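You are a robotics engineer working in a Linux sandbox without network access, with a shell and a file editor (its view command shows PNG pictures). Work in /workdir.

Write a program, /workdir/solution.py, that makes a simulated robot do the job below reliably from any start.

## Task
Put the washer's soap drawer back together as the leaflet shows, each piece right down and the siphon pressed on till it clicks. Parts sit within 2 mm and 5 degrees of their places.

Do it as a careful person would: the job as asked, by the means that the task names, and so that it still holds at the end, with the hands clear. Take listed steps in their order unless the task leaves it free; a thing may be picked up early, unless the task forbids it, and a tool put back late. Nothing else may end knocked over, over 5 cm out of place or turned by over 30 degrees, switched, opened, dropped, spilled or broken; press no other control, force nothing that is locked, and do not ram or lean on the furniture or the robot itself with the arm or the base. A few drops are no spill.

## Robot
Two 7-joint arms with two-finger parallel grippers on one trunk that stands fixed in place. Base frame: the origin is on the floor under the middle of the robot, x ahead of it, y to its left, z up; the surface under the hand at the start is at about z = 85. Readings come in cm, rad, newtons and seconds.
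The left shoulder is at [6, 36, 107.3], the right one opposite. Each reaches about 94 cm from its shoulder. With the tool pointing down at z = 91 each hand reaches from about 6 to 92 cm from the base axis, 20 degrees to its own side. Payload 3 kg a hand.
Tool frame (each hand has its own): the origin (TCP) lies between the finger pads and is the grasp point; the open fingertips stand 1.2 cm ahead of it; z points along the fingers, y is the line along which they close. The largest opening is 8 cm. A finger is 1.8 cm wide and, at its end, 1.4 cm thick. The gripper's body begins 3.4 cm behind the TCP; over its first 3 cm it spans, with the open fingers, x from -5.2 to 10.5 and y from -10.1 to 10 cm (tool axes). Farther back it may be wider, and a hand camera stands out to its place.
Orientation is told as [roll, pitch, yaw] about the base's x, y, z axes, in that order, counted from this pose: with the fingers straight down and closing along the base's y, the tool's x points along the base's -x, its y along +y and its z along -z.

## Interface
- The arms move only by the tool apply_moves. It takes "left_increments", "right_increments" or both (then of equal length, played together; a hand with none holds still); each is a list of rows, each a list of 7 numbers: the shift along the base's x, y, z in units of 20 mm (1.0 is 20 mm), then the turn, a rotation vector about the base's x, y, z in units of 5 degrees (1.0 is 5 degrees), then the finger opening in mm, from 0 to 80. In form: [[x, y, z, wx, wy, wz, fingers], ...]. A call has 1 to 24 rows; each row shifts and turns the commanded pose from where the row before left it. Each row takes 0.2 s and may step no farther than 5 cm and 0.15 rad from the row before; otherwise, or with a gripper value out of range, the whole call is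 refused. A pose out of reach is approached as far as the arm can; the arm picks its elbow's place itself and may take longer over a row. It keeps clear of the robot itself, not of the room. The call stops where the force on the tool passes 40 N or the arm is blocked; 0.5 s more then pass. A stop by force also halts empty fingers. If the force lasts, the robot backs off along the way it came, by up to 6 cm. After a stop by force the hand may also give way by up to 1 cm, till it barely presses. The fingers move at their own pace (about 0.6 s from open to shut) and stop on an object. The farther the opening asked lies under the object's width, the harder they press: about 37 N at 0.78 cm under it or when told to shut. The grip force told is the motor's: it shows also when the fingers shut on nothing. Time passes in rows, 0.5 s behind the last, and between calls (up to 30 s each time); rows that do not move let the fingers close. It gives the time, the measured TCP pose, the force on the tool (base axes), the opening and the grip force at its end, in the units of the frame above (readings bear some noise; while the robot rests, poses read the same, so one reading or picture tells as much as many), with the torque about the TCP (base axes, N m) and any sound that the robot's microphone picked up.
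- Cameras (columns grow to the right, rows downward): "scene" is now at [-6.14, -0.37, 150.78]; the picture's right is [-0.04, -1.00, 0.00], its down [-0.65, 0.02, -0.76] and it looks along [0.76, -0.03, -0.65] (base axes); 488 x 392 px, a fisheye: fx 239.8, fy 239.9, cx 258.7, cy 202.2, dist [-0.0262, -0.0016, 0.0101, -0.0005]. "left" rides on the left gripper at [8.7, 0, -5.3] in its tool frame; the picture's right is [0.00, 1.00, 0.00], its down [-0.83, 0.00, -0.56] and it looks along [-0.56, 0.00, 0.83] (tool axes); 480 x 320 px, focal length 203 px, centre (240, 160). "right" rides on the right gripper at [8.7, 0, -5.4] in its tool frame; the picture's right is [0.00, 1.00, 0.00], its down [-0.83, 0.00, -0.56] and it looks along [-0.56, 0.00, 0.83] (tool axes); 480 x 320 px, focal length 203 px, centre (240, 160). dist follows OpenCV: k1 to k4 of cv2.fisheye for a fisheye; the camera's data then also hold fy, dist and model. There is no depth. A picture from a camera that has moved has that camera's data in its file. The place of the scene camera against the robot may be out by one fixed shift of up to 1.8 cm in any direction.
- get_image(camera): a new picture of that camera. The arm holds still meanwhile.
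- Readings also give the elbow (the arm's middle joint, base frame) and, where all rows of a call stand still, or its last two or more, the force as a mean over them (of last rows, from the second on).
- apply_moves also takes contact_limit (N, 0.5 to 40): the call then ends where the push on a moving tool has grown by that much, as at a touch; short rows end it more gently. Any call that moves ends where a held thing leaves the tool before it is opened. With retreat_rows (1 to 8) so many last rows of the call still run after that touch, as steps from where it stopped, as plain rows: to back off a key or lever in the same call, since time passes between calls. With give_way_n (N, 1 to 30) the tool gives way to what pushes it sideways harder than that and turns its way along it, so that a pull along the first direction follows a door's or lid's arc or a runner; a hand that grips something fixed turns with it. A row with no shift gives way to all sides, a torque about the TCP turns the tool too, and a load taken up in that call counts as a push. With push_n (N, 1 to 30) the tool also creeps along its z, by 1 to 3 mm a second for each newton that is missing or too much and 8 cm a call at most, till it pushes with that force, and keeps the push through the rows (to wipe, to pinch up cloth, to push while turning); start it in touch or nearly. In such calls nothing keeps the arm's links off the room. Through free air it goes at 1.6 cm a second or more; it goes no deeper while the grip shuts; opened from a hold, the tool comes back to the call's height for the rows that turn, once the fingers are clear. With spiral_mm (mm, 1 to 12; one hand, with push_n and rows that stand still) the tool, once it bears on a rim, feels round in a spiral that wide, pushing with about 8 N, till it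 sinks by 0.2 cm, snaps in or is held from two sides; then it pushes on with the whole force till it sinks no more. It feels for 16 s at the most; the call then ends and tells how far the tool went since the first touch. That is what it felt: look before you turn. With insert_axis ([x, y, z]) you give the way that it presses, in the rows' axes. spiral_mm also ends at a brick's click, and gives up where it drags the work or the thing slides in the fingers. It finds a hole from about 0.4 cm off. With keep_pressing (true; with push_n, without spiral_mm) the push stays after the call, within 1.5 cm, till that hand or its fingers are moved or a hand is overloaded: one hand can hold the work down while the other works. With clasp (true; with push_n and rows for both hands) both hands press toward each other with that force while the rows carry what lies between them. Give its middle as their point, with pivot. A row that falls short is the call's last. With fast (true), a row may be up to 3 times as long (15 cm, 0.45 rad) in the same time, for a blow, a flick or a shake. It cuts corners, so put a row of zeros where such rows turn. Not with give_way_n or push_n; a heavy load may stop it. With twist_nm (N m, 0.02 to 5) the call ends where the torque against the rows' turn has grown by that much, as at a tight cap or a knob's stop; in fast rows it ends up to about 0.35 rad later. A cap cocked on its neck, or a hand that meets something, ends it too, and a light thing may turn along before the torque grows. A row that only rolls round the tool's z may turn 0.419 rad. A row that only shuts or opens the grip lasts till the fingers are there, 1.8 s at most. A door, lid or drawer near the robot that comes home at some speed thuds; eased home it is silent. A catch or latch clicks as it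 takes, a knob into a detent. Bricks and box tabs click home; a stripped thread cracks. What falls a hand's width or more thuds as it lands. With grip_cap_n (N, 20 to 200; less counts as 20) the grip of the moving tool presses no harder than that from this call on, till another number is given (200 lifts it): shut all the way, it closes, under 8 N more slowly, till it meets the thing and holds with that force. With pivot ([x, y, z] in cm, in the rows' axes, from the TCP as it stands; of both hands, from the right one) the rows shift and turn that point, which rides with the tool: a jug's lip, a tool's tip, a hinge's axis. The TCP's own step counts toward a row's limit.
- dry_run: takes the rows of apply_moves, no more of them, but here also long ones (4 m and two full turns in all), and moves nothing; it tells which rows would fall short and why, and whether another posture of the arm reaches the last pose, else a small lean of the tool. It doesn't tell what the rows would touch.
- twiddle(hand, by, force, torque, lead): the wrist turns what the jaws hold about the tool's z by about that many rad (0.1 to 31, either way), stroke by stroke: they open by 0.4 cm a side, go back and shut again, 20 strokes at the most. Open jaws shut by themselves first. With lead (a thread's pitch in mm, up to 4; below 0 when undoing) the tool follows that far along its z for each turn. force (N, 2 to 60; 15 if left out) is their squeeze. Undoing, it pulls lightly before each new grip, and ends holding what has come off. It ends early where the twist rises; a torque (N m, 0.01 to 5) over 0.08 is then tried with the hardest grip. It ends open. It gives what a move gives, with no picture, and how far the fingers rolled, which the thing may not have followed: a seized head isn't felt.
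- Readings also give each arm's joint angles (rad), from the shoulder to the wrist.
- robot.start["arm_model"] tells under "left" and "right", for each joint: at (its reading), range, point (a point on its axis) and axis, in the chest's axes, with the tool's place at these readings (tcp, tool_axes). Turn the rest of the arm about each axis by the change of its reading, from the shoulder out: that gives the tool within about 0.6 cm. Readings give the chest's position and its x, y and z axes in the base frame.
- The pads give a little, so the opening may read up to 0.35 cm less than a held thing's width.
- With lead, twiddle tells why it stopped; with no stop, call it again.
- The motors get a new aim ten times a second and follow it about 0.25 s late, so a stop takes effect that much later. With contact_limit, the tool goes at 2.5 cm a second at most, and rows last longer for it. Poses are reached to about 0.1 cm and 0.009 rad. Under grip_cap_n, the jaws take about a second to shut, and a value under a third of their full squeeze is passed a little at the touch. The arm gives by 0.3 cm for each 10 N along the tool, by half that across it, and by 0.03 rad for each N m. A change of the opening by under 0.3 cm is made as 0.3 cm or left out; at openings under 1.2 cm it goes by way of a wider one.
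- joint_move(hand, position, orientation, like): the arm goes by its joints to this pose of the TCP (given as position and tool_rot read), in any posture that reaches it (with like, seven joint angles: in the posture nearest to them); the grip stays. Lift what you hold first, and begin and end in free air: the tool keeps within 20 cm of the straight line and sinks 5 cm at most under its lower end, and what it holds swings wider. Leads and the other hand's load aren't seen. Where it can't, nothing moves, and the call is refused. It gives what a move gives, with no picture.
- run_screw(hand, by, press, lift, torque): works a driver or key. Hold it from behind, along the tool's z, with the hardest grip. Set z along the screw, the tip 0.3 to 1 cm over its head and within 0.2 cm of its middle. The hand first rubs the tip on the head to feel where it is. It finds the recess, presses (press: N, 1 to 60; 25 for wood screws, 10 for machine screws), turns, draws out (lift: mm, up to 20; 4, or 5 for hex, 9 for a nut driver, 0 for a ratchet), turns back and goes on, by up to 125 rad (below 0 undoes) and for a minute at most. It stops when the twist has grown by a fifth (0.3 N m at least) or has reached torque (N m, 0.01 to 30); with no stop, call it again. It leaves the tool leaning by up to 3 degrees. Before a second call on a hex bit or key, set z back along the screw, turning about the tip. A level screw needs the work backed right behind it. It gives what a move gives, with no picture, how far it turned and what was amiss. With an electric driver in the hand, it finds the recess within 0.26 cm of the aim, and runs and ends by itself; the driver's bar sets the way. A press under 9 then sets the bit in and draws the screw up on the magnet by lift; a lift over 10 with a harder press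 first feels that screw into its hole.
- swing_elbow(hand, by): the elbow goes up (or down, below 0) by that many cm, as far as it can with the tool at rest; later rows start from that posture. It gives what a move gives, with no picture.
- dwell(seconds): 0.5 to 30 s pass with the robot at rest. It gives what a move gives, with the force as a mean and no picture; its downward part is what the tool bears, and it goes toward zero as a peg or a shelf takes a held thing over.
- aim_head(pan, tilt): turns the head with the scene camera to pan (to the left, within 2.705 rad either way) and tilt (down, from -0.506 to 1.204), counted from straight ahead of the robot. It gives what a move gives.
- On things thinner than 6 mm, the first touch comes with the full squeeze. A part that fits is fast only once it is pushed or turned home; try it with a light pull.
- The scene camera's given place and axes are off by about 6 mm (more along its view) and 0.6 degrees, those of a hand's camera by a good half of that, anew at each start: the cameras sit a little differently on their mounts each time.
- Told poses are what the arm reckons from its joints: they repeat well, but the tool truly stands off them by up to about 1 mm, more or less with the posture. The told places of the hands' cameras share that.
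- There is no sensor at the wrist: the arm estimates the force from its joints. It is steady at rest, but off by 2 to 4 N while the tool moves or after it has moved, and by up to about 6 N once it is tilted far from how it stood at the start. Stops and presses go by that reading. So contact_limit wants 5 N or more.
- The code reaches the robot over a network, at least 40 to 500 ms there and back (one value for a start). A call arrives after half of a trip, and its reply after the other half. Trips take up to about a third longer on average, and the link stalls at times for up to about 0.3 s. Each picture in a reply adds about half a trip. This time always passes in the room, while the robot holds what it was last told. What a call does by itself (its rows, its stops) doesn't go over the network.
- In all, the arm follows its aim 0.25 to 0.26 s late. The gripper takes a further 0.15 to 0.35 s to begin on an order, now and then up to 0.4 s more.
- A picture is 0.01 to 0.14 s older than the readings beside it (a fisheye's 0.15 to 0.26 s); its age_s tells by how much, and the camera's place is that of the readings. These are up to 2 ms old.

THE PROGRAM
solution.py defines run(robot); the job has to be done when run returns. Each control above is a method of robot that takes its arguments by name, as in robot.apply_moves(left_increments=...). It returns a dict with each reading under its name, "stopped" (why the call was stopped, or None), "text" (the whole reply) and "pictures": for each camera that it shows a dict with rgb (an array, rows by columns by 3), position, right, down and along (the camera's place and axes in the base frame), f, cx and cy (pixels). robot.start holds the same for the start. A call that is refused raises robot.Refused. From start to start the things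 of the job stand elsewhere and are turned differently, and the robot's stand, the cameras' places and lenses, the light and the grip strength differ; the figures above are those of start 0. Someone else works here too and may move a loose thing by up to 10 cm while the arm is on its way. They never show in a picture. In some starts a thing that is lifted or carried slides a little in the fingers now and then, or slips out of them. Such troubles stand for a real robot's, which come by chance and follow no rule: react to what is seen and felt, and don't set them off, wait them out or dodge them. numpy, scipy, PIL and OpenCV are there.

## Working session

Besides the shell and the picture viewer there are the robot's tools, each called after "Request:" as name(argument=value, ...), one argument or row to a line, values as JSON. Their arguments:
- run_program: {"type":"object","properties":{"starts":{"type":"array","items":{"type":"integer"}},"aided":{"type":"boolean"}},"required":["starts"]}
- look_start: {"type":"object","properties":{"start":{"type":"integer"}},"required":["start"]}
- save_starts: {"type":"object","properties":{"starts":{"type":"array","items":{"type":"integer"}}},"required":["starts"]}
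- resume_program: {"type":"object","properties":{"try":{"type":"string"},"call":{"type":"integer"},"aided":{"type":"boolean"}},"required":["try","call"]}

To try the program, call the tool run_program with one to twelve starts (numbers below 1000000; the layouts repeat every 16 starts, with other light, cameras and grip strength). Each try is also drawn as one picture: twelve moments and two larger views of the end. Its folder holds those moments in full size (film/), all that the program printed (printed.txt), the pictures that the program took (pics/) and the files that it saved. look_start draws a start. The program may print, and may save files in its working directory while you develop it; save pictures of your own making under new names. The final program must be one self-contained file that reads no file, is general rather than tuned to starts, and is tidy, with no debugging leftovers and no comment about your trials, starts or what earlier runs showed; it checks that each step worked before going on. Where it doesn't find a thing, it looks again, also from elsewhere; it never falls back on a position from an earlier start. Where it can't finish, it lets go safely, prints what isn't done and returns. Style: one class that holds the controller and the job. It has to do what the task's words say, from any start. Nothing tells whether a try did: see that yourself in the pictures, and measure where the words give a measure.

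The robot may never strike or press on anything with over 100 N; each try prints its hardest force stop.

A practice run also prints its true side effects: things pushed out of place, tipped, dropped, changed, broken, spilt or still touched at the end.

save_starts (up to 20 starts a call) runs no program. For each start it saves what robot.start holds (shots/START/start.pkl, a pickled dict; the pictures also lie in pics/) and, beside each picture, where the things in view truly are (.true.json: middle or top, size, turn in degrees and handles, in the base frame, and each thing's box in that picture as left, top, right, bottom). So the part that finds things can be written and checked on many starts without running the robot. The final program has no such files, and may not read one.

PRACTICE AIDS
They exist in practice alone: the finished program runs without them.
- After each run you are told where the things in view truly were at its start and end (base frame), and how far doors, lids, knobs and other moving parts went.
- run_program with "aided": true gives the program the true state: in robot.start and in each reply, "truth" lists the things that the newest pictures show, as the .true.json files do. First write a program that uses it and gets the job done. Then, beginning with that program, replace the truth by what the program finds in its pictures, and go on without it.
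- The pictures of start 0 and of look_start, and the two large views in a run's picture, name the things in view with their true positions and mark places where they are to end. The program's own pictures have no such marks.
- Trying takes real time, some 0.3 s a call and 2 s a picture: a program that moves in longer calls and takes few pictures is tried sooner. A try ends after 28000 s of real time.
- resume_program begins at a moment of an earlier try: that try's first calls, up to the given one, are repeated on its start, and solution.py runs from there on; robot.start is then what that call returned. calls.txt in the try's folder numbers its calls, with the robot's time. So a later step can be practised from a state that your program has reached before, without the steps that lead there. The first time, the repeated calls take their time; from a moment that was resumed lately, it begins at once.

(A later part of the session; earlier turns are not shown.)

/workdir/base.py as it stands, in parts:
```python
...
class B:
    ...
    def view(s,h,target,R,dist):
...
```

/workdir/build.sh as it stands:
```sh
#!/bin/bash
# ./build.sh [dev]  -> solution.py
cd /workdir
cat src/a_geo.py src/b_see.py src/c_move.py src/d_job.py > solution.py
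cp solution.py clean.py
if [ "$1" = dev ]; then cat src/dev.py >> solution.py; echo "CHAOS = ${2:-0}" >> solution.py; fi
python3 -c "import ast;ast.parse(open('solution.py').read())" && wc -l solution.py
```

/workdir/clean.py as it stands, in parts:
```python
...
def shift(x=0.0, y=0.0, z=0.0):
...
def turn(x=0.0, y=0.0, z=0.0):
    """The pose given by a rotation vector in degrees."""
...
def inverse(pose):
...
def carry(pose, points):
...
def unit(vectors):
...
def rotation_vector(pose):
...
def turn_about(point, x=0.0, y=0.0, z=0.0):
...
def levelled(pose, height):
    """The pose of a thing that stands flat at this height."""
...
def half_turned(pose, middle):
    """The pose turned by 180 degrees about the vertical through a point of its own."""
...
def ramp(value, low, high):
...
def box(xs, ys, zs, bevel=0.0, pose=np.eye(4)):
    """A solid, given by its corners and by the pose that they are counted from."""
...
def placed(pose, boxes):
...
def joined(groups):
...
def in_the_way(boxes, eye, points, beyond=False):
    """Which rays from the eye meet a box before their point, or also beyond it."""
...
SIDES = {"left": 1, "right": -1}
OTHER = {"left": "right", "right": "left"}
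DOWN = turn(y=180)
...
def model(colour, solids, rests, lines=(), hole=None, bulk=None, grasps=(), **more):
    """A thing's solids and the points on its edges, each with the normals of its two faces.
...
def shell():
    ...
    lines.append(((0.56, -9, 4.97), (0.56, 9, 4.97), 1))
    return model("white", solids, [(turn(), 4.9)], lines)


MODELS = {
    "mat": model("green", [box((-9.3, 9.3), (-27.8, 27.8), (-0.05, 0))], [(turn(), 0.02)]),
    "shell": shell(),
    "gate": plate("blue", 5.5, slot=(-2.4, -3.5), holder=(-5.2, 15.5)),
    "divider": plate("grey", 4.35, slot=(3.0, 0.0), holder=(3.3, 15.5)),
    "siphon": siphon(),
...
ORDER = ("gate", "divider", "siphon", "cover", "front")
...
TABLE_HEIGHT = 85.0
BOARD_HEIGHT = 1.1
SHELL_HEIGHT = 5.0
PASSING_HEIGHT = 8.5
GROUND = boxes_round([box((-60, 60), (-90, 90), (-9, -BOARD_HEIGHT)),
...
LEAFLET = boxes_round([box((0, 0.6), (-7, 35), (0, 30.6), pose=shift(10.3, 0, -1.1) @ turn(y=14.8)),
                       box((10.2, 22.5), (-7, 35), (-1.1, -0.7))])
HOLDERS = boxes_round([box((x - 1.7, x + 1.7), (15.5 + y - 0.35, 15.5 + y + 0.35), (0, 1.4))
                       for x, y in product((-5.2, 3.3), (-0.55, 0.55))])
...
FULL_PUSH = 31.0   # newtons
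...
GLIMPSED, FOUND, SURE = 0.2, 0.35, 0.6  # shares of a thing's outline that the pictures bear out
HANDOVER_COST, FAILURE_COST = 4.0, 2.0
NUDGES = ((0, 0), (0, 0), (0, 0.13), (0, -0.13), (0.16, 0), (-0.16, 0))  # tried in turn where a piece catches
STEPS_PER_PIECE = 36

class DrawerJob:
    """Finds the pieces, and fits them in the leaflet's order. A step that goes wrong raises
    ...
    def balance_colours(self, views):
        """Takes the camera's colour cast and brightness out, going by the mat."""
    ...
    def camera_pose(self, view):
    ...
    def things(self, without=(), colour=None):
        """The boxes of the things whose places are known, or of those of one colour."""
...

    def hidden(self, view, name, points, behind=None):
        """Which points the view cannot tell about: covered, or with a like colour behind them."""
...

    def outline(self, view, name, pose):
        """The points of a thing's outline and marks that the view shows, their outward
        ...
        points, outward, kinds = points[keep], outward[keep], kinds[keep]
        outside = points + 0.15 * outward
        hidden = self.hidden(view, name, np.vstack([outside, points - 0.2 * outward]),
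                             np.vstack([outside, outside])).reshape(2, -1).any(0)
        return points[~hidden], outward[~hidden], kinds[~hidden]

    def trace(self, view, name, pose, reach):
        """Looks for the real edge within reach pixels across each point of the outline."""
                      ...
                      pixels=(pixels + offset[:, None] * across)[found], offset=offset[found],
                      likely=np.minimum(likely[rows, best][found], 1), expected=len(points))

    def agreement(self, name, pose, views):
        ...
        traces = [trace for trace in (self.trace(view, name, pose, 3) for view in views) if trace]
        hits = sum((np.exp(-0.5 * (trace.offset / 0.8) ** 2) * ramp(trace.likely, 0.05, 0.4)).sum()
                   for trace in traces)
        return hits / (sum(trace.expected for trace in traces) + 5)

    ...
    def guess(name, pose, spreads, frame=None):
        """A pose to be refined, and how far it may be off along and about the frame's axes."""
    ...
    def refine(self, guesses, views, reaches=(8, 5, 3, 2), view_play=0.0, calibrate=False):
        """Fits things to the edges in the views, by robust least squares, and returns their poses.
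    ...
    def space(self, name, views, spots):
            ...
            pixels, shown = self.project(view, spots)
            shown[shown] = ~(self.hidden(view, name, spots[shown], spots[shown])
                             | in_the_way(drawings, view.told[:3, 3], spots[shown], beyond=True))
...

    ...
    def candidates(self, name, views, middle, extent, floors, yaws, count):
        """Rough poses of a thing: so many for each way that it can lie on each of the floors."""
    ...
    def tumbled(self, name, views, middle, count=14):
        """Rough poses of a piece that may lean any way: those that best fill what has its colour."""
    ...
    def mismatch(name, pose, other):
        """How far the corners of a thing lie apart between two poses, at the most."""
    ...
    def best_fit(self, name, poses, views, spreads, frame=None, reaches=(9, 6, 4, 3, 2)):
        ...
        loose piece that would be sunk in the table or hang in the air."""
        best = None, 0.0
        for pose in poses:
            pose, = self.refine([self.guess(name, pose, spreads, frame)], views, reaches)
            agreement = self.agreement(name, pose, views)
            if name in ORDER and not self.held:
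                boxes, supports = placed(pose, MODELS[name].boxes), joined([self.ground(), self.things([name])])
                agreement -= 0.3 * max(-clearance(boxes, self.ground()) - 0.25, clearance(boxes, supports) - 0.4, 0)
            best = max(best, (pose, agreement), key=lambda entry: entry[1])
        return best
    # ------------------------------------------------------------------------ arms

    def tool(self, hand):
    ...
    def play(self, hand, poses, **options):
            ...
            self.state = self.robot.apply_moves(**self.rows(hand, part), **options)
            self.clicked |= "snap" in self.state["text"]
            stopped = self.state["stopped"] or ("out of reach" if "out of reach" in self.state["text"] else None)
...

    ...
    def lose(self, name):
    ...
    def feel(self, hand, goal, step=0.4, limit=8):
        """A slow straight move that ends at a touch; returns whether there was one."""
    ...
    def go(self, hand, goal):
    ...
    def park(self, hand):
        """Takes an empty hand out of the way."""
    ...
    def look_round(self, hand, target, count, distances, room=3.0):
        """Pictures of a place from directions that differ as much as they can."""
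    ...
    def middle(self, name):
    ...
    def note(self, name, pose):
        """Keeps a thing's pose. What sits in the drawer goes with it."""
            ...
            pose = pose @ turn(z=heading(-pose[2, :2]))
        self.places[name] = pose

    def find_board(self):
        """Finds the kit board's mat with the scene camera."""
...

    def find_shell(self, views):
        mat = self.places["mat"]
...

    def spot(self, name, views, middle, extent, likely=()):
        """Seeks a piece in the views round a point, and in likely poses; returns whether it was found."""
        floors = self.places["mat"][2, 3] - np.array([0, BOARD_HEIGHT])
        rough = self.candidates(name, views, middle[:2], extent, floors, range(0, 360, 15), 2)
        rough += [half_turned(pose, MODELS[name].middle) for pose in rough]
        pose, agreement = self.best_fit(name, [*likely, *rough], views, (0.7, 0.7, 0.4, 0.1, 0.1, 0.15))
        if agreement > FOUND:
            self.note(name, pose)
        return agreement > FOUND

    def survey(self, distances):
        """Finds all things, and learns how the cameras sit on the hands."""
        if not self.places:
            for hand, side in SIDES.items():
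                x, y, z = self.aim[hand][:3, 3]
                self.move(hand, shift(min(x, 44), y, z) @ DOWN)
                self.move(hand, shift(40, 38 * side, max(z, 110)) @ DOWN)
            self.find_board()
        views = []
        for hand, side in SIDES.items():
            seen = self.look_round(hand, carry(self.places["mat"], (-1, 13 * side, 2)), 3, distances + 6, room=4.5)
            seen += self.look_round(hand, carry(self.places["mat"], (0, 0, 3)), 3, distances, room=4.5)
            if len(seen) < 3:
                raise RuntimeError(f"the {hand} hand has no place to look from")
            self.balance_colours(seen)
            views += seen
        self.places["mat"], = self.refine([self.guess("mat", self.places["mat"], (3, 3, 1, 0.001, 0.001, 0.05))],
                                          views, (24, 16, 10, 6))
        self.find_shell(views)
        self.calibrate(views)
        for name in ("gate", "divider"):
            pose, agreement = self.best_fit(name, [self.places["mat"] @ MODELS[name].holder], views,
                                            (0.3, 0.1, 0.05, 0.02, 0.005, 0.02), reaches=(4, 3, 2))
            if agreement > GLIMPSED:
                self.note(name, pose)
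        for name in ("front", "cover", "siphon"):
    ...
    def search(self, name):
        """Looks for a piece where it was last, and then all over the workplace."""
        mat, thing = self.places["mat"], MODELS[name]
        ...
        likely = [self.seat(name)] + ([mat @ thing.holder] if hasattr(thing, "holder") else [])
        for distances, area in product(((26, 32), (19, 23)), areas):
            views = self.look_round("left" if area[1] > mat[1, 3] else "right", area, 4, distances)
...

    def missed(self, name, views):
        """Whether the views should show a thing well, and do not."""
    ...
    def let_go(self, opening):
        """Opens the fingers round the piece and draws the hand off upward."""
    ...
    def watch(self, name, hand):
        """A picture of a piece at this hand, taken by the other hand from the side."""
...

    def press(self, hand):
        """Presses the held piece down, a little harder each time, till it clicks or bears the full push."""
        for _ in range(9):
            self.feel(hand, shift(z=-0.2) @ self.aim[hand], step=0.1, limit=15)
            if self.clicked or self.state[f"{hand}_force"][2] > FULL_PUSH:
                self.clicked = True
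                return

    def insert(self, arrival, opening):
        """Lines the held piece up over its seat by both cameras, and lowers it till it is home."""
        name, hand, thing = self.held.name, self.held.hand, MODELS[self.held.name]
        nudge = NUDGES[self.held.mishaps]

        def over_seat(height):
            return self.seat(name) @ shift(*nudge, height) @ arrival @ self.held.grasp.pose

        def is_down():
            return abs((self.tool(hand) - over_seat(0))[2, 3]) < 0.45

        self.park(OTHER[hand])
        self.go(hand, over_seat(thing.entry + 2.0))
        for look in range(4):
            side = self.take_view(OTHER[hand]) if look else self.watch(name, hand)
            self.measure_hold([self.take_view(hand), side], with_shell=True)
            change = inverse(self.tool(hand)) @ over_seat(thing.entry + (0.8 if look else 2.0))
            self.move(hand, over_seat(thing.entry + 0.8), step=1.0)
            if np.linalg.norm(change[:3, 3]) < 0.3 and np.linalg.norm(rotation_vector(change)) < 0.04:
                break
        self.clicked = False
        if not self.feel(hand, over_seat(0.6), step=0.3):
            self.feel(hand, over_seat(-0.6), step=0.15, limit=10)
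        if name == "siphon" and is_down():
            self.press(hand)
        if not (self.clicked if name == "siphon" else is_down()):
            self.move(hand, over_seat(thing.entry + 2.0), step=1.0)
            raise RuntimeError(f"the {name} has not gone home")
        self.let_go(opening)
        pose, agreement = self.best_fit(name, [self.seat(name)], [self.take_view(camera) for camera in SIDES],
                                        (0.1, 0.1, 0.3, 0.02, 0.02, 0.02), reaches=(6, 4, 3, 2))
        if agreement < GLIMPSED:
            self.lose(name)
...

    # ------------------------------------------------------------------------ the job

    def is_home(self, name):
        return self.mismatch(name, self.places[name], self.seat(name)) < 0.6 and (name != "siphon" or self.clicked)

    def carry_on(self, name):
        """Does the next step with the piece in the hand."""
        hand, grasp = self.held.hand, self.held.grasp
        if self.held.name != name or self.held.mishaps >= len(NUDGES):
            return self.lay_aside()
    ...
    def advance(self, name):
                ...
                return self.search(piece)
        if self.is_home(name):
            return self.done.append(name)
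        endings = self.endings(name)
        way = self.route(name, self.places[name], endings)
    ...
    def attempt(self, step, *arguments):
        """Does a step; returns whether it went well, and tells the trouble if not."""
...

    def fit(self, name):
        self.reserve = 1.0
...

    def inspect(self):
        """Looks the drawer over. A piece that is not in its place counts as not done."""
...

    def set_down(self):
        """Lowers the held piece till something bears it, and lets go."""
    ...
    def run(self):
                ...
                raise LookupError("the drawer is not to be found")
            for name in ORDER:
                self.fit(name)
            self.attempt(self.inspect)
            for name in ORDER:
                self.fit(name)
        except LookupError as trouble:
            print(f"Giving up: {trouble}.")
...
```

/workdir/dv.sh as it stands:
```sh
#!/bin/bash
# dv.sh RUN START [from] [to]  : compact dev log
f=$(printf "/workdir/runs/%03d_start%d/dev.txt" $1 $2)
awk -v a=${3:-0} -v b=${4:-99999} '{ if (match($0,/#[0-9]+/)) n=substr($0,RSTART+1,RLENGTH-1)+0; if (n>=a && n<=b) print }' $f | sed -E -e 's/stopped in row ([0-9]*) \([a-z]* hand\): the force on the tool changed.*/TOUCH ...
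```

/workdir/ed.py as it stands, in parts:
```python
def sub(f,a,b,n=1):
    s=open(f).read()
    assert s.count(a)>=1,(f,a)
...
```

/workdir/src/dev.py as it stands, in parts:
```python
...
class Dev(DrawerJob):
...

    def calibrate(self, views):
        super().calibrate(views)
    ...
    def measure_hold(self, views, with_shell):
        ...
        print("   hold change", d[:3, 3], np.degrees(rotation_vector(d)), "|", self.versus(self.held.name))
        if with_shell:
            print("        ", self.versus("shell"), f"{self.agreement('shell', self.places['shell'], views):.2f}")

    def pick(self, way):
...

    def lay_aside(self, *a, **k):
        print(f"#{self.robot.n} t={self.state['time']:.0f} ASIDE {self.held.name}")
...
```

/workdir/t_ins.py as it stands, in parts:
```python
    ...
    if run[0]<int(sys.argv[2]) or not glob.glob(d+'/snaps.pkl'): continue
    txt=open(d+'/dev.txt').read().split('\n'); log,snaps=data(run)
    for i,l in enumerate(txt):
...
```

```bash
cd /workdir && python3 - <<'EOF'
from ed import *
between(B,'    def hidden(self','    def outline','''    def hidden(self, view, name, points):
        """Which points the view cannot tell about: covered, or with a like colour behind them."""
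        eye = self.camera_pose(view)[:3, 3]
        covers, backdrop = [view.hands, self.things([name])], [self.things([name], MODELS[name].colour)]
        if "mat" in self.places:
            covers += [placed(self.places["mat"], boxes) for boxes in (HOLDERS, LEAFLET)]
            if MODELS[name].colour == "white":
                backdrop.append(placed(self.places["mat"], LEAFLET))
        return in_the_way(joined(covers), eye, points) | in_the_way(joined(backdrop), eye, points, beyond=True)

''')
sub(B,'''        outside = points + 0.15 * outward
        hidden = self.hidden(view, name, np.vstack([outside, points - 0.2 * outward]),
                             np.vstack([outside, outside])).reshape(2, -1).any(0)
''','''        both_sides = np.vstack([points + 0.15 * outward, points - 0.2 * outward])
        hidden = self.hidden(view, name, both_sides).reshape(2, -1).any(0)
''')
sub(B,"self.hidden(view, name, spots[shown], spots[shown])","self.hidden(view, name, spots[shown])")
EOF
./build.sh dev; cat > t_seat.py <<'EOF'
import glob,re,time,sys
from rp import *
def tilts(name):
    m=MODELS[name]; lo,hi=m.corners.min(0),m.corners.max(0)
    return [np.eye(4)]+[turn_about((x,0,0.62),y=s*7) for x,s in((-2.3,-1),(2.3,1))]+[turn_about((0,y,0.62),x=s*4) for y,s in((-4.5,1),(4.5,-1))] if name=='cover' else [np.eye(4),shift(z=0.8),shift(y=0.6),shift(y=-0.6)]
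for d in sorted(glob.glob('runs/014_start*')):
    run=tuple(map(int,re.findall(r'\d+',d)))
    txt=open(d+'/dev.txt').read().split('\n'); ps=[n for n,c in pics(run)]
    ev=[]
    for i,l in enumerate(txt):
        m=re.match(r'\s+#(\d+) fit 1x2 [\d.]+ (\w+)',l)
        if m and i+1<len(txt) and txt[i+1].startswith(('#','The','Not')) : ev.append((int(m[1]),m[2]))
    if run[1]==8: continue
    out=[]
    for n,name in ev:
        k=ps.index(n); fin=n==ps[-1]
        j,views=at(run,ps[k-1:k+1])
        j.places[name]=j.seat(name)
        flat=levelled(j.places['shell'],j.places['mat'][2,3])
        j.done=[x for x in ORDER[:ORDER.index(name)+1]]
        j.note('shell',j.refine([j.guess('shell',flat,(0.3,0.3,0.07,0.002,0.002,0.03))],views,view_play=0.08)[0])
        for nm in (ORDER if fin else [name]):
            seat=j.seat(nm)
            p0,a0=j.best_fit(nm,[seat],views,(0.1,0.1,0.1,0.01,0.01,0.01),reaches=(4,3,2))
            p1,a1=j.best_fit(nm,[seat@t for t in tilts(nm)],views,(0.3,0.3,0.3,0.08,0.08,0.05),reaches=(6,4,3,2))
            npts=sum(len(j.outline(v,nm,seat)[0]) for v in views)
            out.append(f"{'*' if fin else ''}{nm[:3]} {npts} {a0:.2f}/{j.mismatch(nm,p0,seat):.1f} {a1:.2f}/{j.mismatch(nm,p1,seat):.1f}")
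    print(run[1],' | '.join(out))
EOF
python3 t_seat.py
```

```text
1690 solution.py
0 gat 81 0.69/0.1 0.69/0.6 | div 65 0.34/0.1 0.38/0.2 | sip 57 0.61/0.1 0.61/0.2 | cov 89 0.81/0.2 0.81/0.2 | *gat 67 0.66/0.1 0.73/0.4 | *div 70 0.49/0.1 0.53/0.1 | *sip 3 0.16/0.0 0.27/0.8 | *cov 132 0.80/0.2 0.82/0.2 | *fro 105 0.87/0.1 0.87/0.1Traceback (most recent call last):
  File "/workdir/t_seat.py", line 27, in <module>
    out.append(f"{'*' if fin else ''}{nm[:3]} {npts} {a0:.2f}/{j.mismatch(nm,p0,seat):.1f} {a1:.2f}/{j.mismatch(nm,p1,seat):.1f}")
                                                               ~~~~~~~~~~^^^^^^^^^^^^
  File "/workdir/clean.py", line 701, in mismatch
    return min(np.linalg.norm(carry(pose @ turn(z=spin), corners) - carry(other, corners), axis=1).max()
               for spin in spins)
  File "/workdir/clean.py", line 701, in <genexpr>
    return min(np.linalg.norm(carry(pose @ turn(z=spin), corners) - carry(other, corners), axis=1).max()
                                    ~~~~~^~~~~~~~~~~~~~
ValueError: matmul: Input operand 0 does not have enough dimensions (has 0, gufunc core with signature (n?,k),(k,m?)->(n?,m?) requires 1)
```

```bash
cd /workdir && grep -n "def hidden" -A10 src/b_see.py && sed -i 's/out.append(f"{.\*. if fin/p0=seat if p0 is None else p0; p1=seat if p1 is None else p1\n            &/' t_seat.py && python3 t_seat.py
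```

```text
92:    def hidden(self, view, name, points):
93-        """Which points the view cannot tell about: covered, or with a like colour behind them."""
94-        eye = self.camera_pose(view)[:3, 3]
95-        covers, backdrop = [view.hands, self.things([name])], [self.things([name], MODELS[name].colour)]
96-        if "mat" in self.places:
97-            covers += [placed(self.places["mat"], boxes) for boxes in (HOLDERS, LEAFLET)]
98-            if MODELS[name].colour == "white":
99-                backdrop.append(placed(self.places["mat"], LEAFLET))
100-        return in_the_way(joined(covers), eye, points) | in_the_way(joined(backdrop), eye, points, beyond=True)
101-
102-    def outline(self, view, name, pose):
0 gat 81 0.69/0.1 0.69/0.6 | div 65 0.34/0.1 0.38/0.2 | sip 57 0.61/0.1 0.61/0.2 | cov 89 0.81/0.2 0.81/0.2 | *gat 67 0.66/0.1 0.73/0.4 | *div 70 0.49/0.1 0.53/0.1 | *sip 3 0.16/0.0 0.27/0.8 | *cov 132 0.80/0.2 0.82/0.2 | *fro 105 0.87/0.1 0.87/0.1
10 gat 70 0.64/0.1 0.58/0.7 | div 60 0.40/0.1 0.42/0.1 | sip 46 0.58/0.2 0.67/0.4 | cov 94 0.45/0.2 0.54/0.6 | *gat 67 0.70/0.1 0.72/0.3 | *div 63 0.49/0.1 0.50/0.2 | *sip 1 0.00/0.0 0.17/0.8 | *cov 127 0.55/0.3 0.87/0.8 | *fro 107 0.87/0.1 0.88/0.1
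11 gat 69 0.65/0.1 0.68/0.5 | div 64 0.34/0.1 0.38/0.2 | sip 68 0.61/0.1 0.72/0.3 | cov 93 0.45/0.0 0.62/0.5 | *gat 75 0.65/0.1 0.72/0.5 | *div 70 0.53/0.0 0.62/0.1 | *sip 1 0.11/0.0 0.26/0.6 | *cov 117 0.80/0.1 0.81/0.2 | *fro 111 0.81/0.1 0.84/0.1
13 gat 66 0.65/0.1 0.66/0.4 | div 61 0.39/0.1 0.40/0.2 | sip 60 0.51/0.0 0.51/0.1 | cov 93 0.80/0.2 0.80/0.2 | *gat 61 0.79/0.1 0.84/0.3 | *div 56 0.51/0.1 0.55/0.2 | *sip 1 0.17/0.0 0.22/0.8 | *cov 98 0.81/0.2 0.82/0.2 | *fro 99 0.85/0.1 0.85/0.2
14 gat 70 0.72/0.1 0.61/0.5 | div 62 0.30/0.1 0.31/0.1 | sip 38 0.75/0.1 0.75/0.2 | cov 94 0.82/0.1 0.82/0.1 | *gat 68 0.65/0.1 0.71/0.5 | *div 70 0.47/0.0 0.50/0.1 | *sip 2 0.15/0.0 0.32/0.8 | *cov 131 0.82/0.1 0.83/0.2 | *fro 105 0.86/0.1 0.87/0.1
15 gat 74 0.64/0.1 0.60/0.7 | div 67 0.37/0.1 0.42/0.2 | sip 59 0.58/0.2 0.58/0.2 | cov 95 0.75/0.1 0.76/0.1 | *gat 61 0.72/0.1 0.79/0.3 | *div 56 0.43/0.1 0.51/0.3 | *sip 0 0.00/0.0 0.13/0.8 | *cov 101 0.83/0.1 0.85/0.2 | *fro 99 0.87/0.1 0.88/0.1
4 gat 75 0.67/0.1 0.74/0.4 | div 63 0.39/0.1 0.43/0.2 | sip 59 0.51/0.1 0.53/0.6 | cov 93 0.84/0.1 0.84/0.1 | *gat 70 0.75/0.1 0.79/0.3 | *div 70 0.47/0.1 0.52/0.1 | *sip 1 0.09/0.0 0.22/0.8 | *cov 123 0.81/0.1 0.83/0.2 | *fro 102 0.84/0.1 0.86/0.2
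5 gat 69 0.71/0.1 0.72/0.4 | div 64 0.31/0.1 0.41/0.3 | sip 55 0.60/0.1 0.61/0.1 | cov 89 0.78/0.1 0.78/0.1 | *gat 69 0.75/0.1 0.77/0.4 | *div 70 0.59/0.0 0.52/0.1 | *sip 0 0.00/0.0 0.29/0.8 | *cov 125 0.85/0.2 0.85/0.2 | *fro 106 0.85/0.1 0.87/0.1
6 gat 69 0.70/0.1 0.62/0.5 | div 59 0.28/0.0 0.38/0.3 | sip 67 0.47/0.1 0.54/0.4 | cov 95 0.81/0.1 0.81/0.1 | *gat 74 0.62/0.1 0.73/0.4 | *div 70 0.49/0.0 0.53/0.1 | *sip 1 0.04/0.0 0.28/0.6 | *cov 130 0.81/0.1 0.82/0.2 | *fro 101 0.83/0.1 0.83/0.1
7 gat 70 0.67/0.1 0.65/0.4 | div 65 0.32/0.0 0.32/0.0 | sip 58 0.35/0.1 0.41/0.2 | cov 94 0.78/0.1 0.78/0.1 | *gat 77 0.71/0.1 0.75/0.4 | *div 70 0.49/0.1 0.56/0.2 | *sip 2 0.08/0.0 0.31/0.8 | *cov 123 0.82/0.2 0.85/0.3 | *fro 106 0.81/0.1 0.82/0.2
9 gat 69 0.65/0.1 0.58/0.4 | div 62 0.34/0.1 0.39/0.1 | sip 57 0.51/0.1 0.54/0.2 | cov 95 0.69/0.1 0.74/0.2 | *gat 68 0.70/0.1 0.76/0.4 | *div 70 0.46/0.1 0.53/0.1 | *sip 2 0.21/0.0 0.19/0.8 | *cov 127 0.80/0.2 0.82/0.2 | *fro 101 0.86/0.1 0.86/0.1
```

```bash
cd /workdir && cat > t4.py <<'EOF'
from rp import *
import glob,re
ims=[]
for s in (6,15):
    run=(14,s); ps=[n for n,c in pics(run)]
    j,views=at(run,ps[-2:])
    for v in views:
        ims.append(overlay(j,v,{n:j.seat(n) for n in('gate','divider')},sc=6,crop=14))
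sheet(ims,cols=4)
for d in sorted(glob.glob('runs/014_start*')):
    run=tuple(map(int,re.findall(r'\d+',d)))
    if run[1]==8: continue
    ps=[n for n,c in pics(run) if c!='scene']
    j,views=at(run,ps[3:5],state_from=ps[12])
    print(run[1],[(nm,round(j.best_fit(nm,[j.seat(nm)],views,(0.1,0.1,0.1,0.01,0.01,0.01),reaches=(4,3,2))[1],2),round(j.best_fit(nm,[j.seat(nm)],views,(0.3,0.3,0.3,0.08,0.08,0.05),reaches=(6,4,3,2))[1],2)) for nm in ORDER])
EOF
python3 t4.py | sed 's/np.float64//g'
```

```text
0 [('gate', 0.0, 0.0), ('divider', (0.28), (0.28)), ('siphon', 0.0, 0.0), ('cover', 0.0, 0.0), ('front', (0.01), (0.01))]
10 [('gate', 0.0, 0.0), ('divider', (0.19), (0.24)), ('siphon', 0.0, 0.0), ('cover', 0.0, 0.0), ('front', (0.01), (0.02))]
11 [('gate', 0.0, 0.0), ('divider', (0.26), (0.35)), ('siphon', 0.0, 0.0), ('cover', 0.0, 0.0), ('front', (0.01), (0.02))]
13 [('gate', 0.0, 0.0), ('divider', (0.2), (0.3)), ('siphon', 0.0, 0.0), ('cover', 0.0, 0.0), ('front', (0.01), (0.02))]
14 [('gate', 0.0, 0.0), ('divider', (0.29), (0.35)), ('siphon', 0.0, 0.0), ('cover', 0.0, 0.0), ('front', (0.06), (0.1))]
15 [('gate', 0.0, 0.0), ('divider', (0.3), (0.31)), ('siphon', 0.0, 0.0), ('cover', 0.0, 0.0), ('front', (0.0), (0.01))]
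4 [('gate', 0.0, 0.0), ('divider', (0.26), (0.27)), ('siphon', (0.0), (0.01)), ('cover', 0.0, 0.0), ('front', (0.02), (0.07))]
5 [('gate', 0.0, 0.0), ('divider', (0.24), (0.38)), ('siphon', 0.0, 0.0), ('cover', 0.0, 0.0), ('front', (0.0), (0.01))]
6 [('gate', 0.0, 0.0), ('divider', (0.35), (0.36)), ('siphon', 0.0, 0.0), ('cover', 0.0, 0.0), ('front', (0.04), (0.06))]
7 [('gate', 0.0, 0.0), ('divider', (0.12), (0.28)), ('siphon', 0.0, 0.0), ('cover', 0.0, 0.0), ('front', (0.0), (0.02))]
9 [('gate', 0.0, 0.0), ('divider', (0.19), (0.3)), ('siphon', 0.0, 0.0), ('cover', 0.0, 0.0), ('front', (0.02), (0.04))]
```

View /workdir/v/a.png

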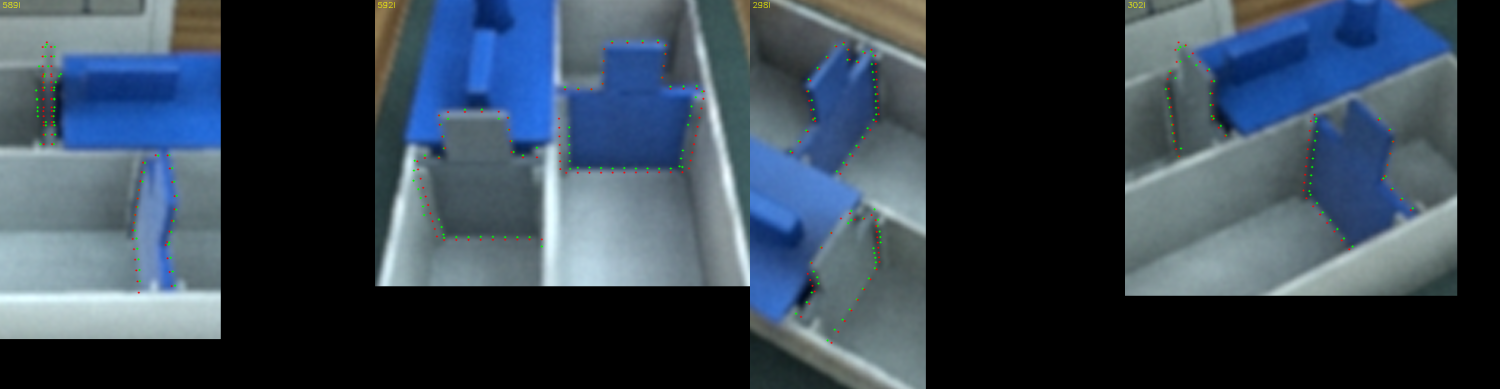

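```bash
cd /workdir && python3 - <<'EOF'
from ed import *
sub(A,'''    return model("white", solids, [(turn(), 4.9)], lines)''','''    ribs = [box((x - 0.25, x + 0.25), (y - 0.55, y + 0.55), (0.3, 4.8))
            for x, y in ((-5.05, -3.5), (0.25, -3.5), (0.95, 0), (5.05, 0))]
    return model("white", solids, [(turn(), 4.9)], lines, bulk=solids + ribs)''')
EOF
./build.sh dev; cat > t4.py <<'EOF'
from rp import *
import glob,re
T=(0.1,0.1,0.1,0.01,0.01,0.01)
for d in sorted(glob.glob('runs/014_start*')):
    run=tuple(map(int,re.findall(r'\d+',d)))
    if run[1]==8: continue
    ps=[n for n,c in pics(run) if c!='scene']
    out=[]
    for ns,st in ((ps[3:5],ps[12]),(ps[9:11],ps[12]),(ps[-2:],None)):
        j,views=at(run,ns,state_from=st)
        flat=levelled(j.places['shell'],j.places['mat'][2,3])
        j.note('shell',j.refine([j.guess('shell',flat,(0.3,0.3,0.07,0.002,0.002,0.03))],views,view_play=0.08)[0])
        for nm in ('divider',) if st else ('divider','gate'):
            p,a=j.best_fit(nm,[j.seat(nm)],views,T,reaches=(4,3,2)); q,b=j.best_fit(nm,[j.seat(nm)],views,(0.3,0.3,0.3,0.08,0.08,0.05),reaches=(6,4,3,2))
            out.append(f"{nm[:3]} {sum(len(j.outline(v,nm,j.seat(nm))[0]) for v in views)} {a:.2f} {b:.2f}/{j.mismatch(nm,q,j.seat(nm)) if b else 0:.1f}")
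    print(run[1],' | '.join(out))
EOF
python3 t4.py
```

```text
1692 solution.py
0 div 41 0.17 0.14/0.2 | div 36 0.14 0.25/0.3 | div 59 0.54 0.54/0.1 | gat 44 0.77 0.80/0.1
10 div 41 0.16 0.23/0.3 | div 36 0.12 0.26/0.3 | div 50 0.52 0.55/0.2 | gat 47 0.79 0.80/0.1
11 div 42 0.21 0.17/0.1 | div 38 0.19 0.23/0.3 | div 59 0.58 0.55/0.1 | gat 50 0.75 0.81/0.2
13 div 42 0.21 0.28/0.3 | div 47 0.19 0.26/0.4 | div 37 0.53 0.55/0.1 | gat 43 0.83 0.85/0.2
14 div 40 0.18 0.17/0.2 | div 43 0.22 0.26/0.3 | div 59 0.53 0.54/0.2 | gat 44 0.77 0.81/0.1
15 div 37 0.21 0.24/0.2 | div 39 0.16 0.22/0.2 | div 37 0.45 0.51/0.2 | gat 43 0.75 0.80/0.2
4 div 57 0.26 0.31/0.3 | div 50 0.26 0.30/0.4 | div 50 0.54 0.55/0.1 | gat 47 0.85 0.87/0.1
5 div 41 0.15 0.30/0.3 | div 38 0.11 0.19/0.3 | div 50 0.61 0.55/0.1 | gat 45 0.85 0.87/0.2
6 div 49 0.28 0.32/0.2 | div 60 0.32 0.36/0.3 | div 59 0.55 0.54/0.1 | gat 47 0.78 0.81/0.1
7 div 41 0.13 0.18/0.3 | div 56 0.19 0.32/0.2 | div 59 0.53 0.53/0.2 | gat 48 0.80 0.81/0.2
9 div 37 0.12 0.16/0.2 | div 44 0.26 0.33/0.3 | div 50 0.52 0.55/0.2 | gat 45 0.78 0.82/0.2
```

```bash
cd /workdir && cat > t4.py <<'EOF'
from rp import *
import glob,re,inspect,textwrap
import clean
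src=textwrap.dedent(inspect.getsource(DrawerJob.trace)).replace("expected=len(points))","expected=len(points),at=at[found],sg=(slope.mean(2)[rows,best])[found])")
exec(src,vars(clean)); DrawerJob.trace=clean.trace
T=(0.1,0.1,0.1,0.01,0.01,0.01)
for d in sorted(glob.glob('runs/014_start*')):
    run=tuple(map(int,re.findall(r'\d+',d)))
    if run[1]==8: continue
    ps=[n for n,c in pics(run) if c!='scene']
    out=[]
    for ns,st in ((ps[3:5],ps[12]),(ps[9:11],ps[12]),(ps[-2:],None)):
        j,views=at(run,ns,state_from=st)
        flat=levelled(j.places['shell'],j.places['mat'][2,3])
        j.note('shell',j.refine([j.guess('shell',flat,(0.3,0.3,0.07,0.002,0.002,0.03))],views,view_play=0.08)[0])
        nm='divider'
        p,a=j.best_fit(nm,[j.seat(nm)],views,T,reaches=(4,3,2))
        tr=[t for t in (j.trace(v,nm,p,3) for v in views) if t]
        w=np.concatenate([np.exp(-0.5*(t.offset/0.8)**2)*ramp(t.likely,0.05,0.4) for t in tr]); s=np.concatenate([t.at for t in tr]); sg=np.concatenate([t.sg for t in tr])
        N=sum(t.expected for t in tr)+5
        out.append(f"{a:.2f} {(w*ramp(s,3,7)).sum()/N:.2f} {(w*ramp(s,4,10)).sum()/N:.2f} brighter-outside {(w*(sg>0)).sum()/N:.2f}")
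    print(run[1],' | '.join(out))
EOF
python3 t4.py
```

```text
0 0.17 0.10 0.08 brighter-outside 0.16 | 0.14 0.08 0.06 brighter-outside 0.10 | 0.54 0.54 0.51 brighter-outside 0.17
10 0.16 0.07 0.04 brighter-outside 0.14 | 0.12 0.08 0.07 brighter-outside 0.12 | 0.52 0.52 0.52 brighter-outside 0.14
11 0.21 0.09 0.05 brighter-outside 0.19 | 0.19 0.10 0.07 brighter-outside 0.15 | 0.58 0.58 0.57 brighter-outside 0.12
13 0.21 0.12 0.10 brighter-outside 0.19 | 0.19 0.19 0.17 brighter-outside 0.17 | 0.53 0.52 0.50 brighter-outside 0.14
14 0.18 0.17 0.15 brighter-outside 0.16 | 0.22 0.18 0.14 brighter-outside 0.21 | 0.53 0.52 0.49 brighter-outside 0.16
15 0.21 0.12 0.11 brighter-outside 0.20 | 0.16 0.09 0.07 brighter-outside 0.13 | 0.45 0.42 0.37 brighter-outside 0.12
4 0.26 0.14 0.13 brighter-outside 0.24 | 0.26 0.22 0.17 brighter-outside 0.23 | 0.54 0.54 0.54 brighter-outside 0.19
5 0.15 0.09 0.07 brighter-outside 0.15 | 0.11 0.09 0.09 brighter-outside 0.07 | 0.61 0.61 0.58 brighter-outside 0.22
6 0.28 0.26 0.21 brighter-outside 0.27 | 0.32 0.29 0.27 brighter-outside 0.29 | 0.55 0.51 0.48 brighter-outside 0.19
7 0.13 0.10 0.09 brighter-outside 0.13 | 0.19 0.11 0.10 brighter-outside 0.09 | 0.53 0.50 0.48 brighter-outside 0.21
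9 0.12 0.12 0.11 brighter-outside 0.06 | 0.26 0.24 0.20 brighter-outside 0.18 | 0.52 0.52 0.51 brighter-outside 0.15
```

```bash
cd /workdir && python3 - <<'EOF'
from ed import *
sub(B,'''                      likely=np.minimum(likely[rows, best][found], 1), expected=len(points))''',
'''                      likely=np.minimum(likely[rows, best][found], 1), strength=at[found], expected=len(points))''')
sub(B,'''        hits = sum((np.exp(-0.5 * (trace.offset / 0.8) ** 2) * ramp(trace.likely, 0.05, 0.4)).sum()
                   for trace in traces)''','''        hits = sum((np.exp(-0.5 * (trace.offset / 0.8) ** 2) * ramp(trace.likely, 0.05, 0.4)
                    * ramp(trace.strength, 2.5, 6.5)).sum() for trace in traces)''')

between(D,'    def find_board(self):','    def find_shell','''    def find_mat(self, view):
        """Finds the kit board's mat roughly, in one picture; returns whether it is there."""
        rough = self.candidates("mat", [view], (65, 0), (42, 60), [TABLE_HEIGHT + BOARD_HEIGHT], range(-24, 25, 4), 2)
        pose, agreement = self.best_fit("mat", rough, [view], (2, 2, 0.01, 1e-4, 1e-4, 0.1))
        if agreement > GLIMPSED:
            self.places["mat"] = pose
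        return agreement > GLIMPSED

    def find_board(self):
        """Draws the hands back, and finds the kit board with the scene camera and then with a hand's."""
        for hand, side in SIDES.items():
            x, y, z = self.aim[hand][:3, 3]
            self.move(hand, shift(min(x, 44), y, max(z, 110)) @ DOWN)
            self.move(hand, shift(40, 38 * side, max(z, 110)) @ DOWN)
        for pan, tilt in ((0, 0.72), (0.3, 0.6), (-0.3, 0.6), (0, 0.95)):
            self.robot.aim_head(pan=pan, tilt=tilt)
            self.state = self.robot.dwell(seconds=0.5)
            for hand, side in SIDES.items() if self.find_mat(self.take_view("scene")) else ():
                for view in self.look_round(hand, carry(self.places["mat"], (-1, 13 * side, 2)), 1, (32, 36), room=7):
                    self.balance_colours([view])
                    if self.find_mat(view):
                        return
        raise RuntimeError("the kit board is not in sight")

''')
between(D,'    def spot(self','    def calibrate','''    def spot(self, name, views, middle, extent, likely=()):
        """The best pose for a piece round a point, or among likely poses, and its agreement."""
        floors = self.places["mat"][2, 3] - np.array([0, BOARD_HEIGHT])
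        rough = self.candidates(name, views, middle[:2], extent, floors, range(0, 360, 15), 2)
        rough += [half_turned(pose, MODELS[name].middle) for pose in rough]
        return self.best_fit(name, [*likely, *rough], views, (0.7, 0.7, 0.4, 0.1, 0.1, 0.15))

    def survey(self, distances):
        """Finds all things, and learns how the cameras sit on the hands."""
        self.places, views = {}, []
        self.find_board()
        for hand, side in SIDES.items():
            seen = self.look_round(hand, carry(self.places["mat"], (-1, 13 * side, 2)), 3, distances + 6, room=3.5)
            seen += self.look_round(hand, carry(self.places["mat"], (0, 0, 3)), 3, distances, room=3.5)
            if len(seen) < 3:
                raise RuntimeError(f"the {hand} hand has no place to look from")
            self.balance_colours(seen)
            views += seen
        self.places["mat"], = self.refine([self.guess("mat", self.places["mat"], (1, 1, 0.5, 0.001, 0.001, 0.02))],
                                          views, (10, 6))
        self.find_shell(views)
        self.calibrate(views)
        if min(self.agreement(name, pose, views) for name, pose in self.places.items()) < GLIMPSED:
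            raise RuntimeError("the pictures do not agree with one another")
        for name in ("gate", "divider", "front", "cover", "siphon"):
            if hasattr(MODELS[name], "holder"):
                pose, agreement = self.best_fit(name, [self.places["mat"] @ MODELS[name].holder], views,
                                                (0.3, 0.1, 0.05, 0.02, 0.005, 0.02), reaches=(4, 3, 2))
            else:
                pose, agreement = self.spot(name, views, self.places["mat"][:3, 3], (26, 44))
            if agreement > FOUND:
                self.note(name, pose)
        self.calibrate(views)

''')
between(D,'''        for distances, area in product(((26, 32), (19, 23)), areas):''','    def missed','''        best = None, 0.0
        for looks, (distances, area) in enumerate(product(((26, 32), (19, 23)), areas)):
            views = self.look_round("left" if area[1] > mat[1, 3] else "right", area, 4, distances)
            if len(views) > 1:
                found = self.spot(name, views, area, (20, 20), likely + self.tumbled(name, views, area))
                best = max(best, found, key=lambda entry: entry[1])
            if best[1] > max(SURE - 0.04 * looks, FOUND):
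                return self.note(name, best[0])
        raise LookupError(f"the {name} is not to be found")

''')
sub(D,'''        """Looks for a piece where it was last, and then all over the workplace."""''','''        """Looks for a piece where it was last, and then all over the workplace. The longer it
        takes, the poorer a likeness will do."""''')

between(D,'    def press(self, hand):','    # ------------------------------------------------------------------------ the job','''    def press(self, hand):
        """Presses the held piece down, a little harder each time; returns whether it has clicked."""
        for _ in range(10):
            if not self.clicked and self.state[f"{hand}_force"][2] < FULL_PUSH:
                self.feel(hand, shift(z=-0.2) @ self.aim[hand], step=0.1, limit=15)
        return self.clicked

    def lower(self, hand, home, slack):
        """Lowers the hand to its pose at the seat. Where the piece catches, it taps round about that
        place till the piece goes in. Returns whether it is down."""
        for nudge in NUDGES:
            goal = shift(*self.places["shell"][:3, :2] @ nudge) @ home
            self.move(hand, shift(z=(self.aim[hand] - home)[2, 3]) @ goal, step=1.0)
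            if not self.feel(hand, shift(z=0.9) @ goal, step=0.3):
                self.feel(hand, shift(z=-0.6) @ goal, step=0.15, limit=10)
            if (self.tool(hand) - home)[2, 3] < slack:
                return True
            self.move(hand, shift(z=0.6) @ self.aim[hand], step=1.0)
        return False

    def insert(self, arrival, opening):
        """Lines the held piece up over its seat by both cameras, and brings it home."""
        name, hand, thing = self.held.name, self.held.hand, MODELS[self.held.name]

        def over_seat(height):
            return self.seat(name) @ shift(z=height) @ arrival @ self.held.grasp.pose

        self.park(OTHER[hand])
        self.go(hand, over_seat(thing.entry + 2.0))
        for look in range(4):
            side = self.take_view(OTHER[hand]) if look else self.watch(name, hand)
            self.measure_hold([self.take_view(hand), side], with_shell=True)
            change = inverse(self.tool(hand)) @ over_seat(thing.entry + (0.8 if look else 2.0))
            self.move(hand, over_seat(thing.entry + 0.8), step=1.0)
            if np.linalg.norm(change[:3, 3]) < 0.3 and np.linalg.norm(rotation_vector(change)) < 0.04:
                break
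        if name == "siphon":
            self.clicked = False
            home = self.lower(hand, over_seat(0), slack=0.9) and self.press(hand)
        else:
            home = self.lower(hand, over_seat(0), slack=0.35)
        if not home:
            self.move(hand, over_seat(thing.entry + 2.0), step=1.0)
            raise RuntimeError(f"the {name} has not gone home")
        if arrival[2, 2] < 0.999:  # its lower edge is drawn up to the wall, so that the other one falls in
            self.move(hand, shift(*0.2 * unit(self.places[name][:2, 2]), 0.05) @ self.aim[hand], step=0.1)
        self.let_go(opening)

''')
between(D,'    def is_home(self, name):','    def carry_on','')
sub(D,'''        if self.is_home(name):
            return self.done.append(name)
''','''        if self.mismatch(name, self.places[name], self.seat(name)) < 1.0 and name not in self.amiss:
            return self.inspect(name)
''')
between(D,'    def inspect(self):','    def set_down','''    def inspect(self, name):
        """Looks the drawer over, and notes which of the pieces up to this one sit in their places."""
        hand = min(SIDES, key=lambda hand: np.linalg.norm(self.tool(hand)[:3, 3] - self.middle("shell")))
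        views = self.look_round(hand, self.middle("shell"), 3, (22, 26))
        self.done = list(ORDER[:ORDER.index(name) + 1])
        self.places.update({piece: self.seat(piece) for piece in self.done})
        self.done.pop()
        self.follow_shell(views)
''')
EOF
echo
```

```text
(no output)
```

```bash
cd /workdir && grep -ho "heard: [a-z ,]*" runs/01*/dev.txt | sort | uniq -c; python3 - <<'EOF'
from ed import *
between(D,'    def inspect(self, name):','    def set_down','')
between(D,'    def fit(self, name):','    def set_down','''    def assemble(self):
        steps = dict.fromkeys(ORDER, 0)
        while name := next((piece for piece in ORDER if piece not in self.done), None):
            steps[name] += 1
            if steps[name] > STEPS_PER_PIECE:
                raise LookupError(f"no way was found to fit the {name}")
            self.attempt(self.advance, name)

''')
sub(D,'''            for name in ORDER:
                self.fit(name)
            self.attempt(self.inspect)
            for name in ORDER:
                self.fit(name)
''','''            self.assemble()
''')
sub(D,'''        if self.mismatch(name, self.places[name], self.seat(name)) < 1.0 and name not in self.amiss:
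''','''        if self.clicked if name == "siphon" else self.mismatch(name, self.places[name], self.seat(name)) < AMISS:
''')
sub(D,'''    def carry_on(self, name):''','''    def inspect(self, name):
        """Looks the drawer over, to see that this piece and the earlier ones sit in their places."""
        hand = min(SIDES, key=lambda hand: np.linalg.norm(self.tool(hand)[:3, 3] - self.middle("shell")))
        views = self.look_round(hand, self.middle("shell"), 3, (22, 26))
        self.follow_shell(views or self.look_round(OTHER[hand], self.middle("shell"), 3, (22, 26, 32)))
        self.done.append(name)
        self.places.update({piece: self.seat(piece) for piece in self.done})
        for piece in [piece for piece in self.done if piece != "siphon"]:  # that one has told by its click
            seat = self.seat(piece)
            agreement = self.best_fit(piece, [seat], views, (0.1, 0.1, 0.1, 0.01, 0.01, 0.01), reaches=(4, 3, 2))[1]
            perches = [seat @ shift(z=0.3) @ turn(x, y) for x, y in ((0, 0), (4, 0), (-4, 0), (0, 7), (0, -7))]
            pose, better = self.best_fit(piece, perches, views, (0.3, 0.3, 0.3, 0.08, 0.08, 0.05), reaches=(6, 4, 3, 2))
            if better > max(agreement + 0.12, FOUND) and self.mismatch(piece, pose, seat) > AMISS:
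                self.places[piece] = pose
            elif self.missed(piece, views):
                self.lose(piece)
            else:
                continue
            self.done.remove(piece)
            raise RuntimeError(f"the {piece} does not sit in its place")
        self.reserve = 1.0

    def carry_on(self, name):''')
sub(D,'''        views = self.look_round(hand, self.middle("shell"), 3, (22, 26))
        self.follow_shell(views or self.look_round(OTHER[hand], self.middle("shell"), 3, (22, 26, 32)))
''','''        views = (self.look_round(hand, self.middle("shell"), 3, (22, 26))
                 or self.look_round(OTHER[hand], self.middle("shell"), 3, (22, 26, 32)))
        if not views:
            raise RuntimeError("there is no place to look at the drawer from")
        self.follow_shell(views)
''')
between(D,'''        if with_shell:
            flat''','''        self.places[name] = pose
        grasp.pose''','''        if with_shell:
            pose, = self.follow_shell(views, [self.guess(name, pose, play, tool)])
''')
sub(D,'''    def spot(self''','''    def follow_shell(self, views, guesses=()):
        """Fits the shell anew, since it slides easily, together with other things; returns their poses."""
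        flat = levelled(self.places["shell"], self.places["mat"][2, 3])
        shell, *poses = self.refine([self.guess("shell", flat, (0.3, 0.3, 0.07, 0.002, 0.002, 0.03)), *guesses],
                                    views, (7, 4, 3, 2), view_play=0.08)
        if self.agreement("shell", shell, views) < FOUND:
            self.find_shell(self.look_round(views[-1].camera, self.middle("shell"), 4, (28, 34)))
            raise RuntimeError("the drawer's shell was not where it had been")
        self.note("shell", shell)
        return poses

    def spot(self''')
between(D,'    def press(self, hand):','    def lower','''    def press(self, hand):
        """Presses the held piece down, a little harder each time, till it clicks or bears the full push."""
        for _ in range(12):
            self.clicked |= self.state[f"{hand}_force"][2] > FULL_PUSH
            if not self.clicked:
                self.feel(hand, shift(z=-0.2) @ self.aim[hand], step=0.1, limit=15)
        return self.clicked

''')
sub(D,'''        if name == "siphon":
            self.clicked = False
            home = self.lower(hand, over_seat(0), slack=0.9) and self.press(hand)
''','''        if name == "siphon":
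            home = self.lower(hand, over_seat(0), slack=0.7) and self.press(hand) or self.clicked
''')
sub(D,'''        self.let_go(opening)

    # ---''','''        self.places[name] = self.seat(name)
        self.let_go(opening)

    # ---''')
sub(D,"self.held.mishaps >= len(NUDGES)","self.held.mishaps >= MISHAPS_PER_HOLD")
between(A,'NUDGES =','STEPS_PER_PIECE','''AMISS = 0.5  # how far from its seat a piece has to be seen for the pictures to be sure of it
NUDGES = ((0, 0), (0, -0.13), (0, 0.13), (-0.15, 0), (0.15, 0), *product((-0.15, 0.15), (-0.13, 0.13)),
          (0, -0.25), (0, 0.25), (-0.28, 0), (0.28, 0))  # tried in turn where a piece catches
MISHAPS_PER_HOLD = 3
''')
sub(A,"SHELL_HEIGHT = 5.0\n","")
sub(C,'''            self.clicked |= "snap" in self.state["text"]''','''            self.clicked |= bool(self.held) and self.held.name == "siphon" and "snap" in self.state["text"]''')
sub(V,'''    def lay_aside(self''','''    def lower(self, hand, home, slack):
        n = self.robot.n
        r = super().lower(hand, home, slack)
        print(f"#{self.robot.n} LOWERED {r} calls {self.robot.n - n} off", (self.tool(hand) - home)[:3, 3])
        return r

    def lay_aside(self''')
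EOF
./build.sh dev; ./dv.sh 14 11 113 160; ./dv.sh 14 11 234 301
```

```text
     18 heard: snap
      3 heard: thud 
1728 solution.py
 #113 fit 1x2 0.35 divider y-90.5 t0.3 e [0.14 0.06 -0.31] y-90.0 t0
#113 t=206 PICK siphon right cost 2.0 open 3.4 w 1.8 [63.5 -23.77 87.68 9.22 -12.47 216.48] in piece [-0.74 0. 1.19] [0.97 0. -0.26]
 #121 fit 1x1 0.80 siphon y126.5 t90.5 e [0.15 0.03 -0.08] y127.0 t90
 #121 fit 1x1 0.74 cover y177.8 t1.0 e [0.07 0.01 -0.06] y178.0 t0
 #124 right [63.52, -23.5, 89.19] F[0.8, -0.9, 1.6] gap 3.39 
 #125 right [63.53, -23.53, 87.69] F[1.2, 0.0, 0.9] gap 3.39 
Setback: the fingers missed the siphon.
#129 t=238 SEARCH siphon
 #144 fit 31x4 0.89 siphon y37.7 t92.5 e [0.01 0.02 -0.1] y-35.0 t93
#144 t=262 PICK siphon right cost 0.1 open 3.4 w 1.8 [69.53 -15.32 87.74 16.54 -5.78 70.75] in piece [-0.74 0. 1.19] [0.97 0. -0.26]
 #152 fit 1x1 0.85 siphon y160.9 t92.5 e [0.03 0.1 -0.1] y-35.0 t93
 #155 right [69.56, -15.25, 89.28] F[0.3, 0.7, 2.0] gap 3.39 
 #156 right [69.61, -15.23, 87.82] F[0.8, -0.1, 2.1] gap 3.39 
#159 t=293 HANDOVER [54.63 -22.38 95.52 47.53 22.17 -65.] [53.37 -19.66 100.16 -47.53 -22.17 -65.]
 #234 fit 1x2 0.72 cover y-90.1 t0.2 e [0. 0.04 -0.08] y-90.0 t0
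#234 t=417 PICK front left cost 0.0 open 3.2 w 1.6 [60.64 22.16 92.49 3.19 -9.52 17.31] in piece [-0.06 0. 6.64] [0.17 0. -0.98]
 #240 fit 1x1 0.88 front y-72.5 t0.3 e [0.2 0.1 -0.24] y-72.0 t0
 #243 left [60.73, 22.25, 93.92] F[0.8, 1.8, 0.2] gap 3.19 
 #244 left [60.78, 22.26, 92.42] F[1.2, 1.3, 1.1] gap 3.19 
Setback: the fingers missed the front.
#248 t=442 SEARCH front
 #263 fit 39x4 0.75 front y-72.2 t0.4 e [0.15 0.06 -0.21] y-73.0 t0
#263 t=467 PICK front left cost 0.0 open 3.2 w 1.6 [60.53 22.68 92.39 0.36 -0.19 17.84] in piece [0. 0. 6.5] [0. 0. -1.]
 #267 fit 1x1 0.88 front y-72.6 t0.3 e [0.13 0.06 -0.2] y-73.0 t0
 #270 left [60.59, 22.66, 93.94] F[0.7, 0.2, 1.2] gap 3.16 
 #271 left [60.57, 22.71, 92.41] F[0.9, 0.9, 0.8] gap 3.16 
Setback: the fingers missed the front.
#275 t=495 SEARCH front
 #290 fit 39x4 0.83 front y-72.7 t0.6 e [0.17 0.05 -0.2] y-73.0 t0
#290 t=524 PICK front left cost 0.0 open 3.2 w 1.6 [60.43 23.18 92.54 -2.47 9.72 17.4] in piece [0.06 0. 6.64] [-0.17 0. -0.98]
 #294 fit 1x1 0.86 front y-72.6 t0.3 e [0.12 0.03 -0.2] y-73.0 t0
 #297 left [60.4, 23.19, 94.03] F[-1.1, 0.1, 1.0] gap 3.19 
 #298 left [60.37, 23.19, 92.52] F[-1.3, -0.4, 1.1] gap 3.19 
#301 t=550 INSERT front left [60.67 10.66 92.71 0.01 10.16 0.07] 2.8 t0
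```

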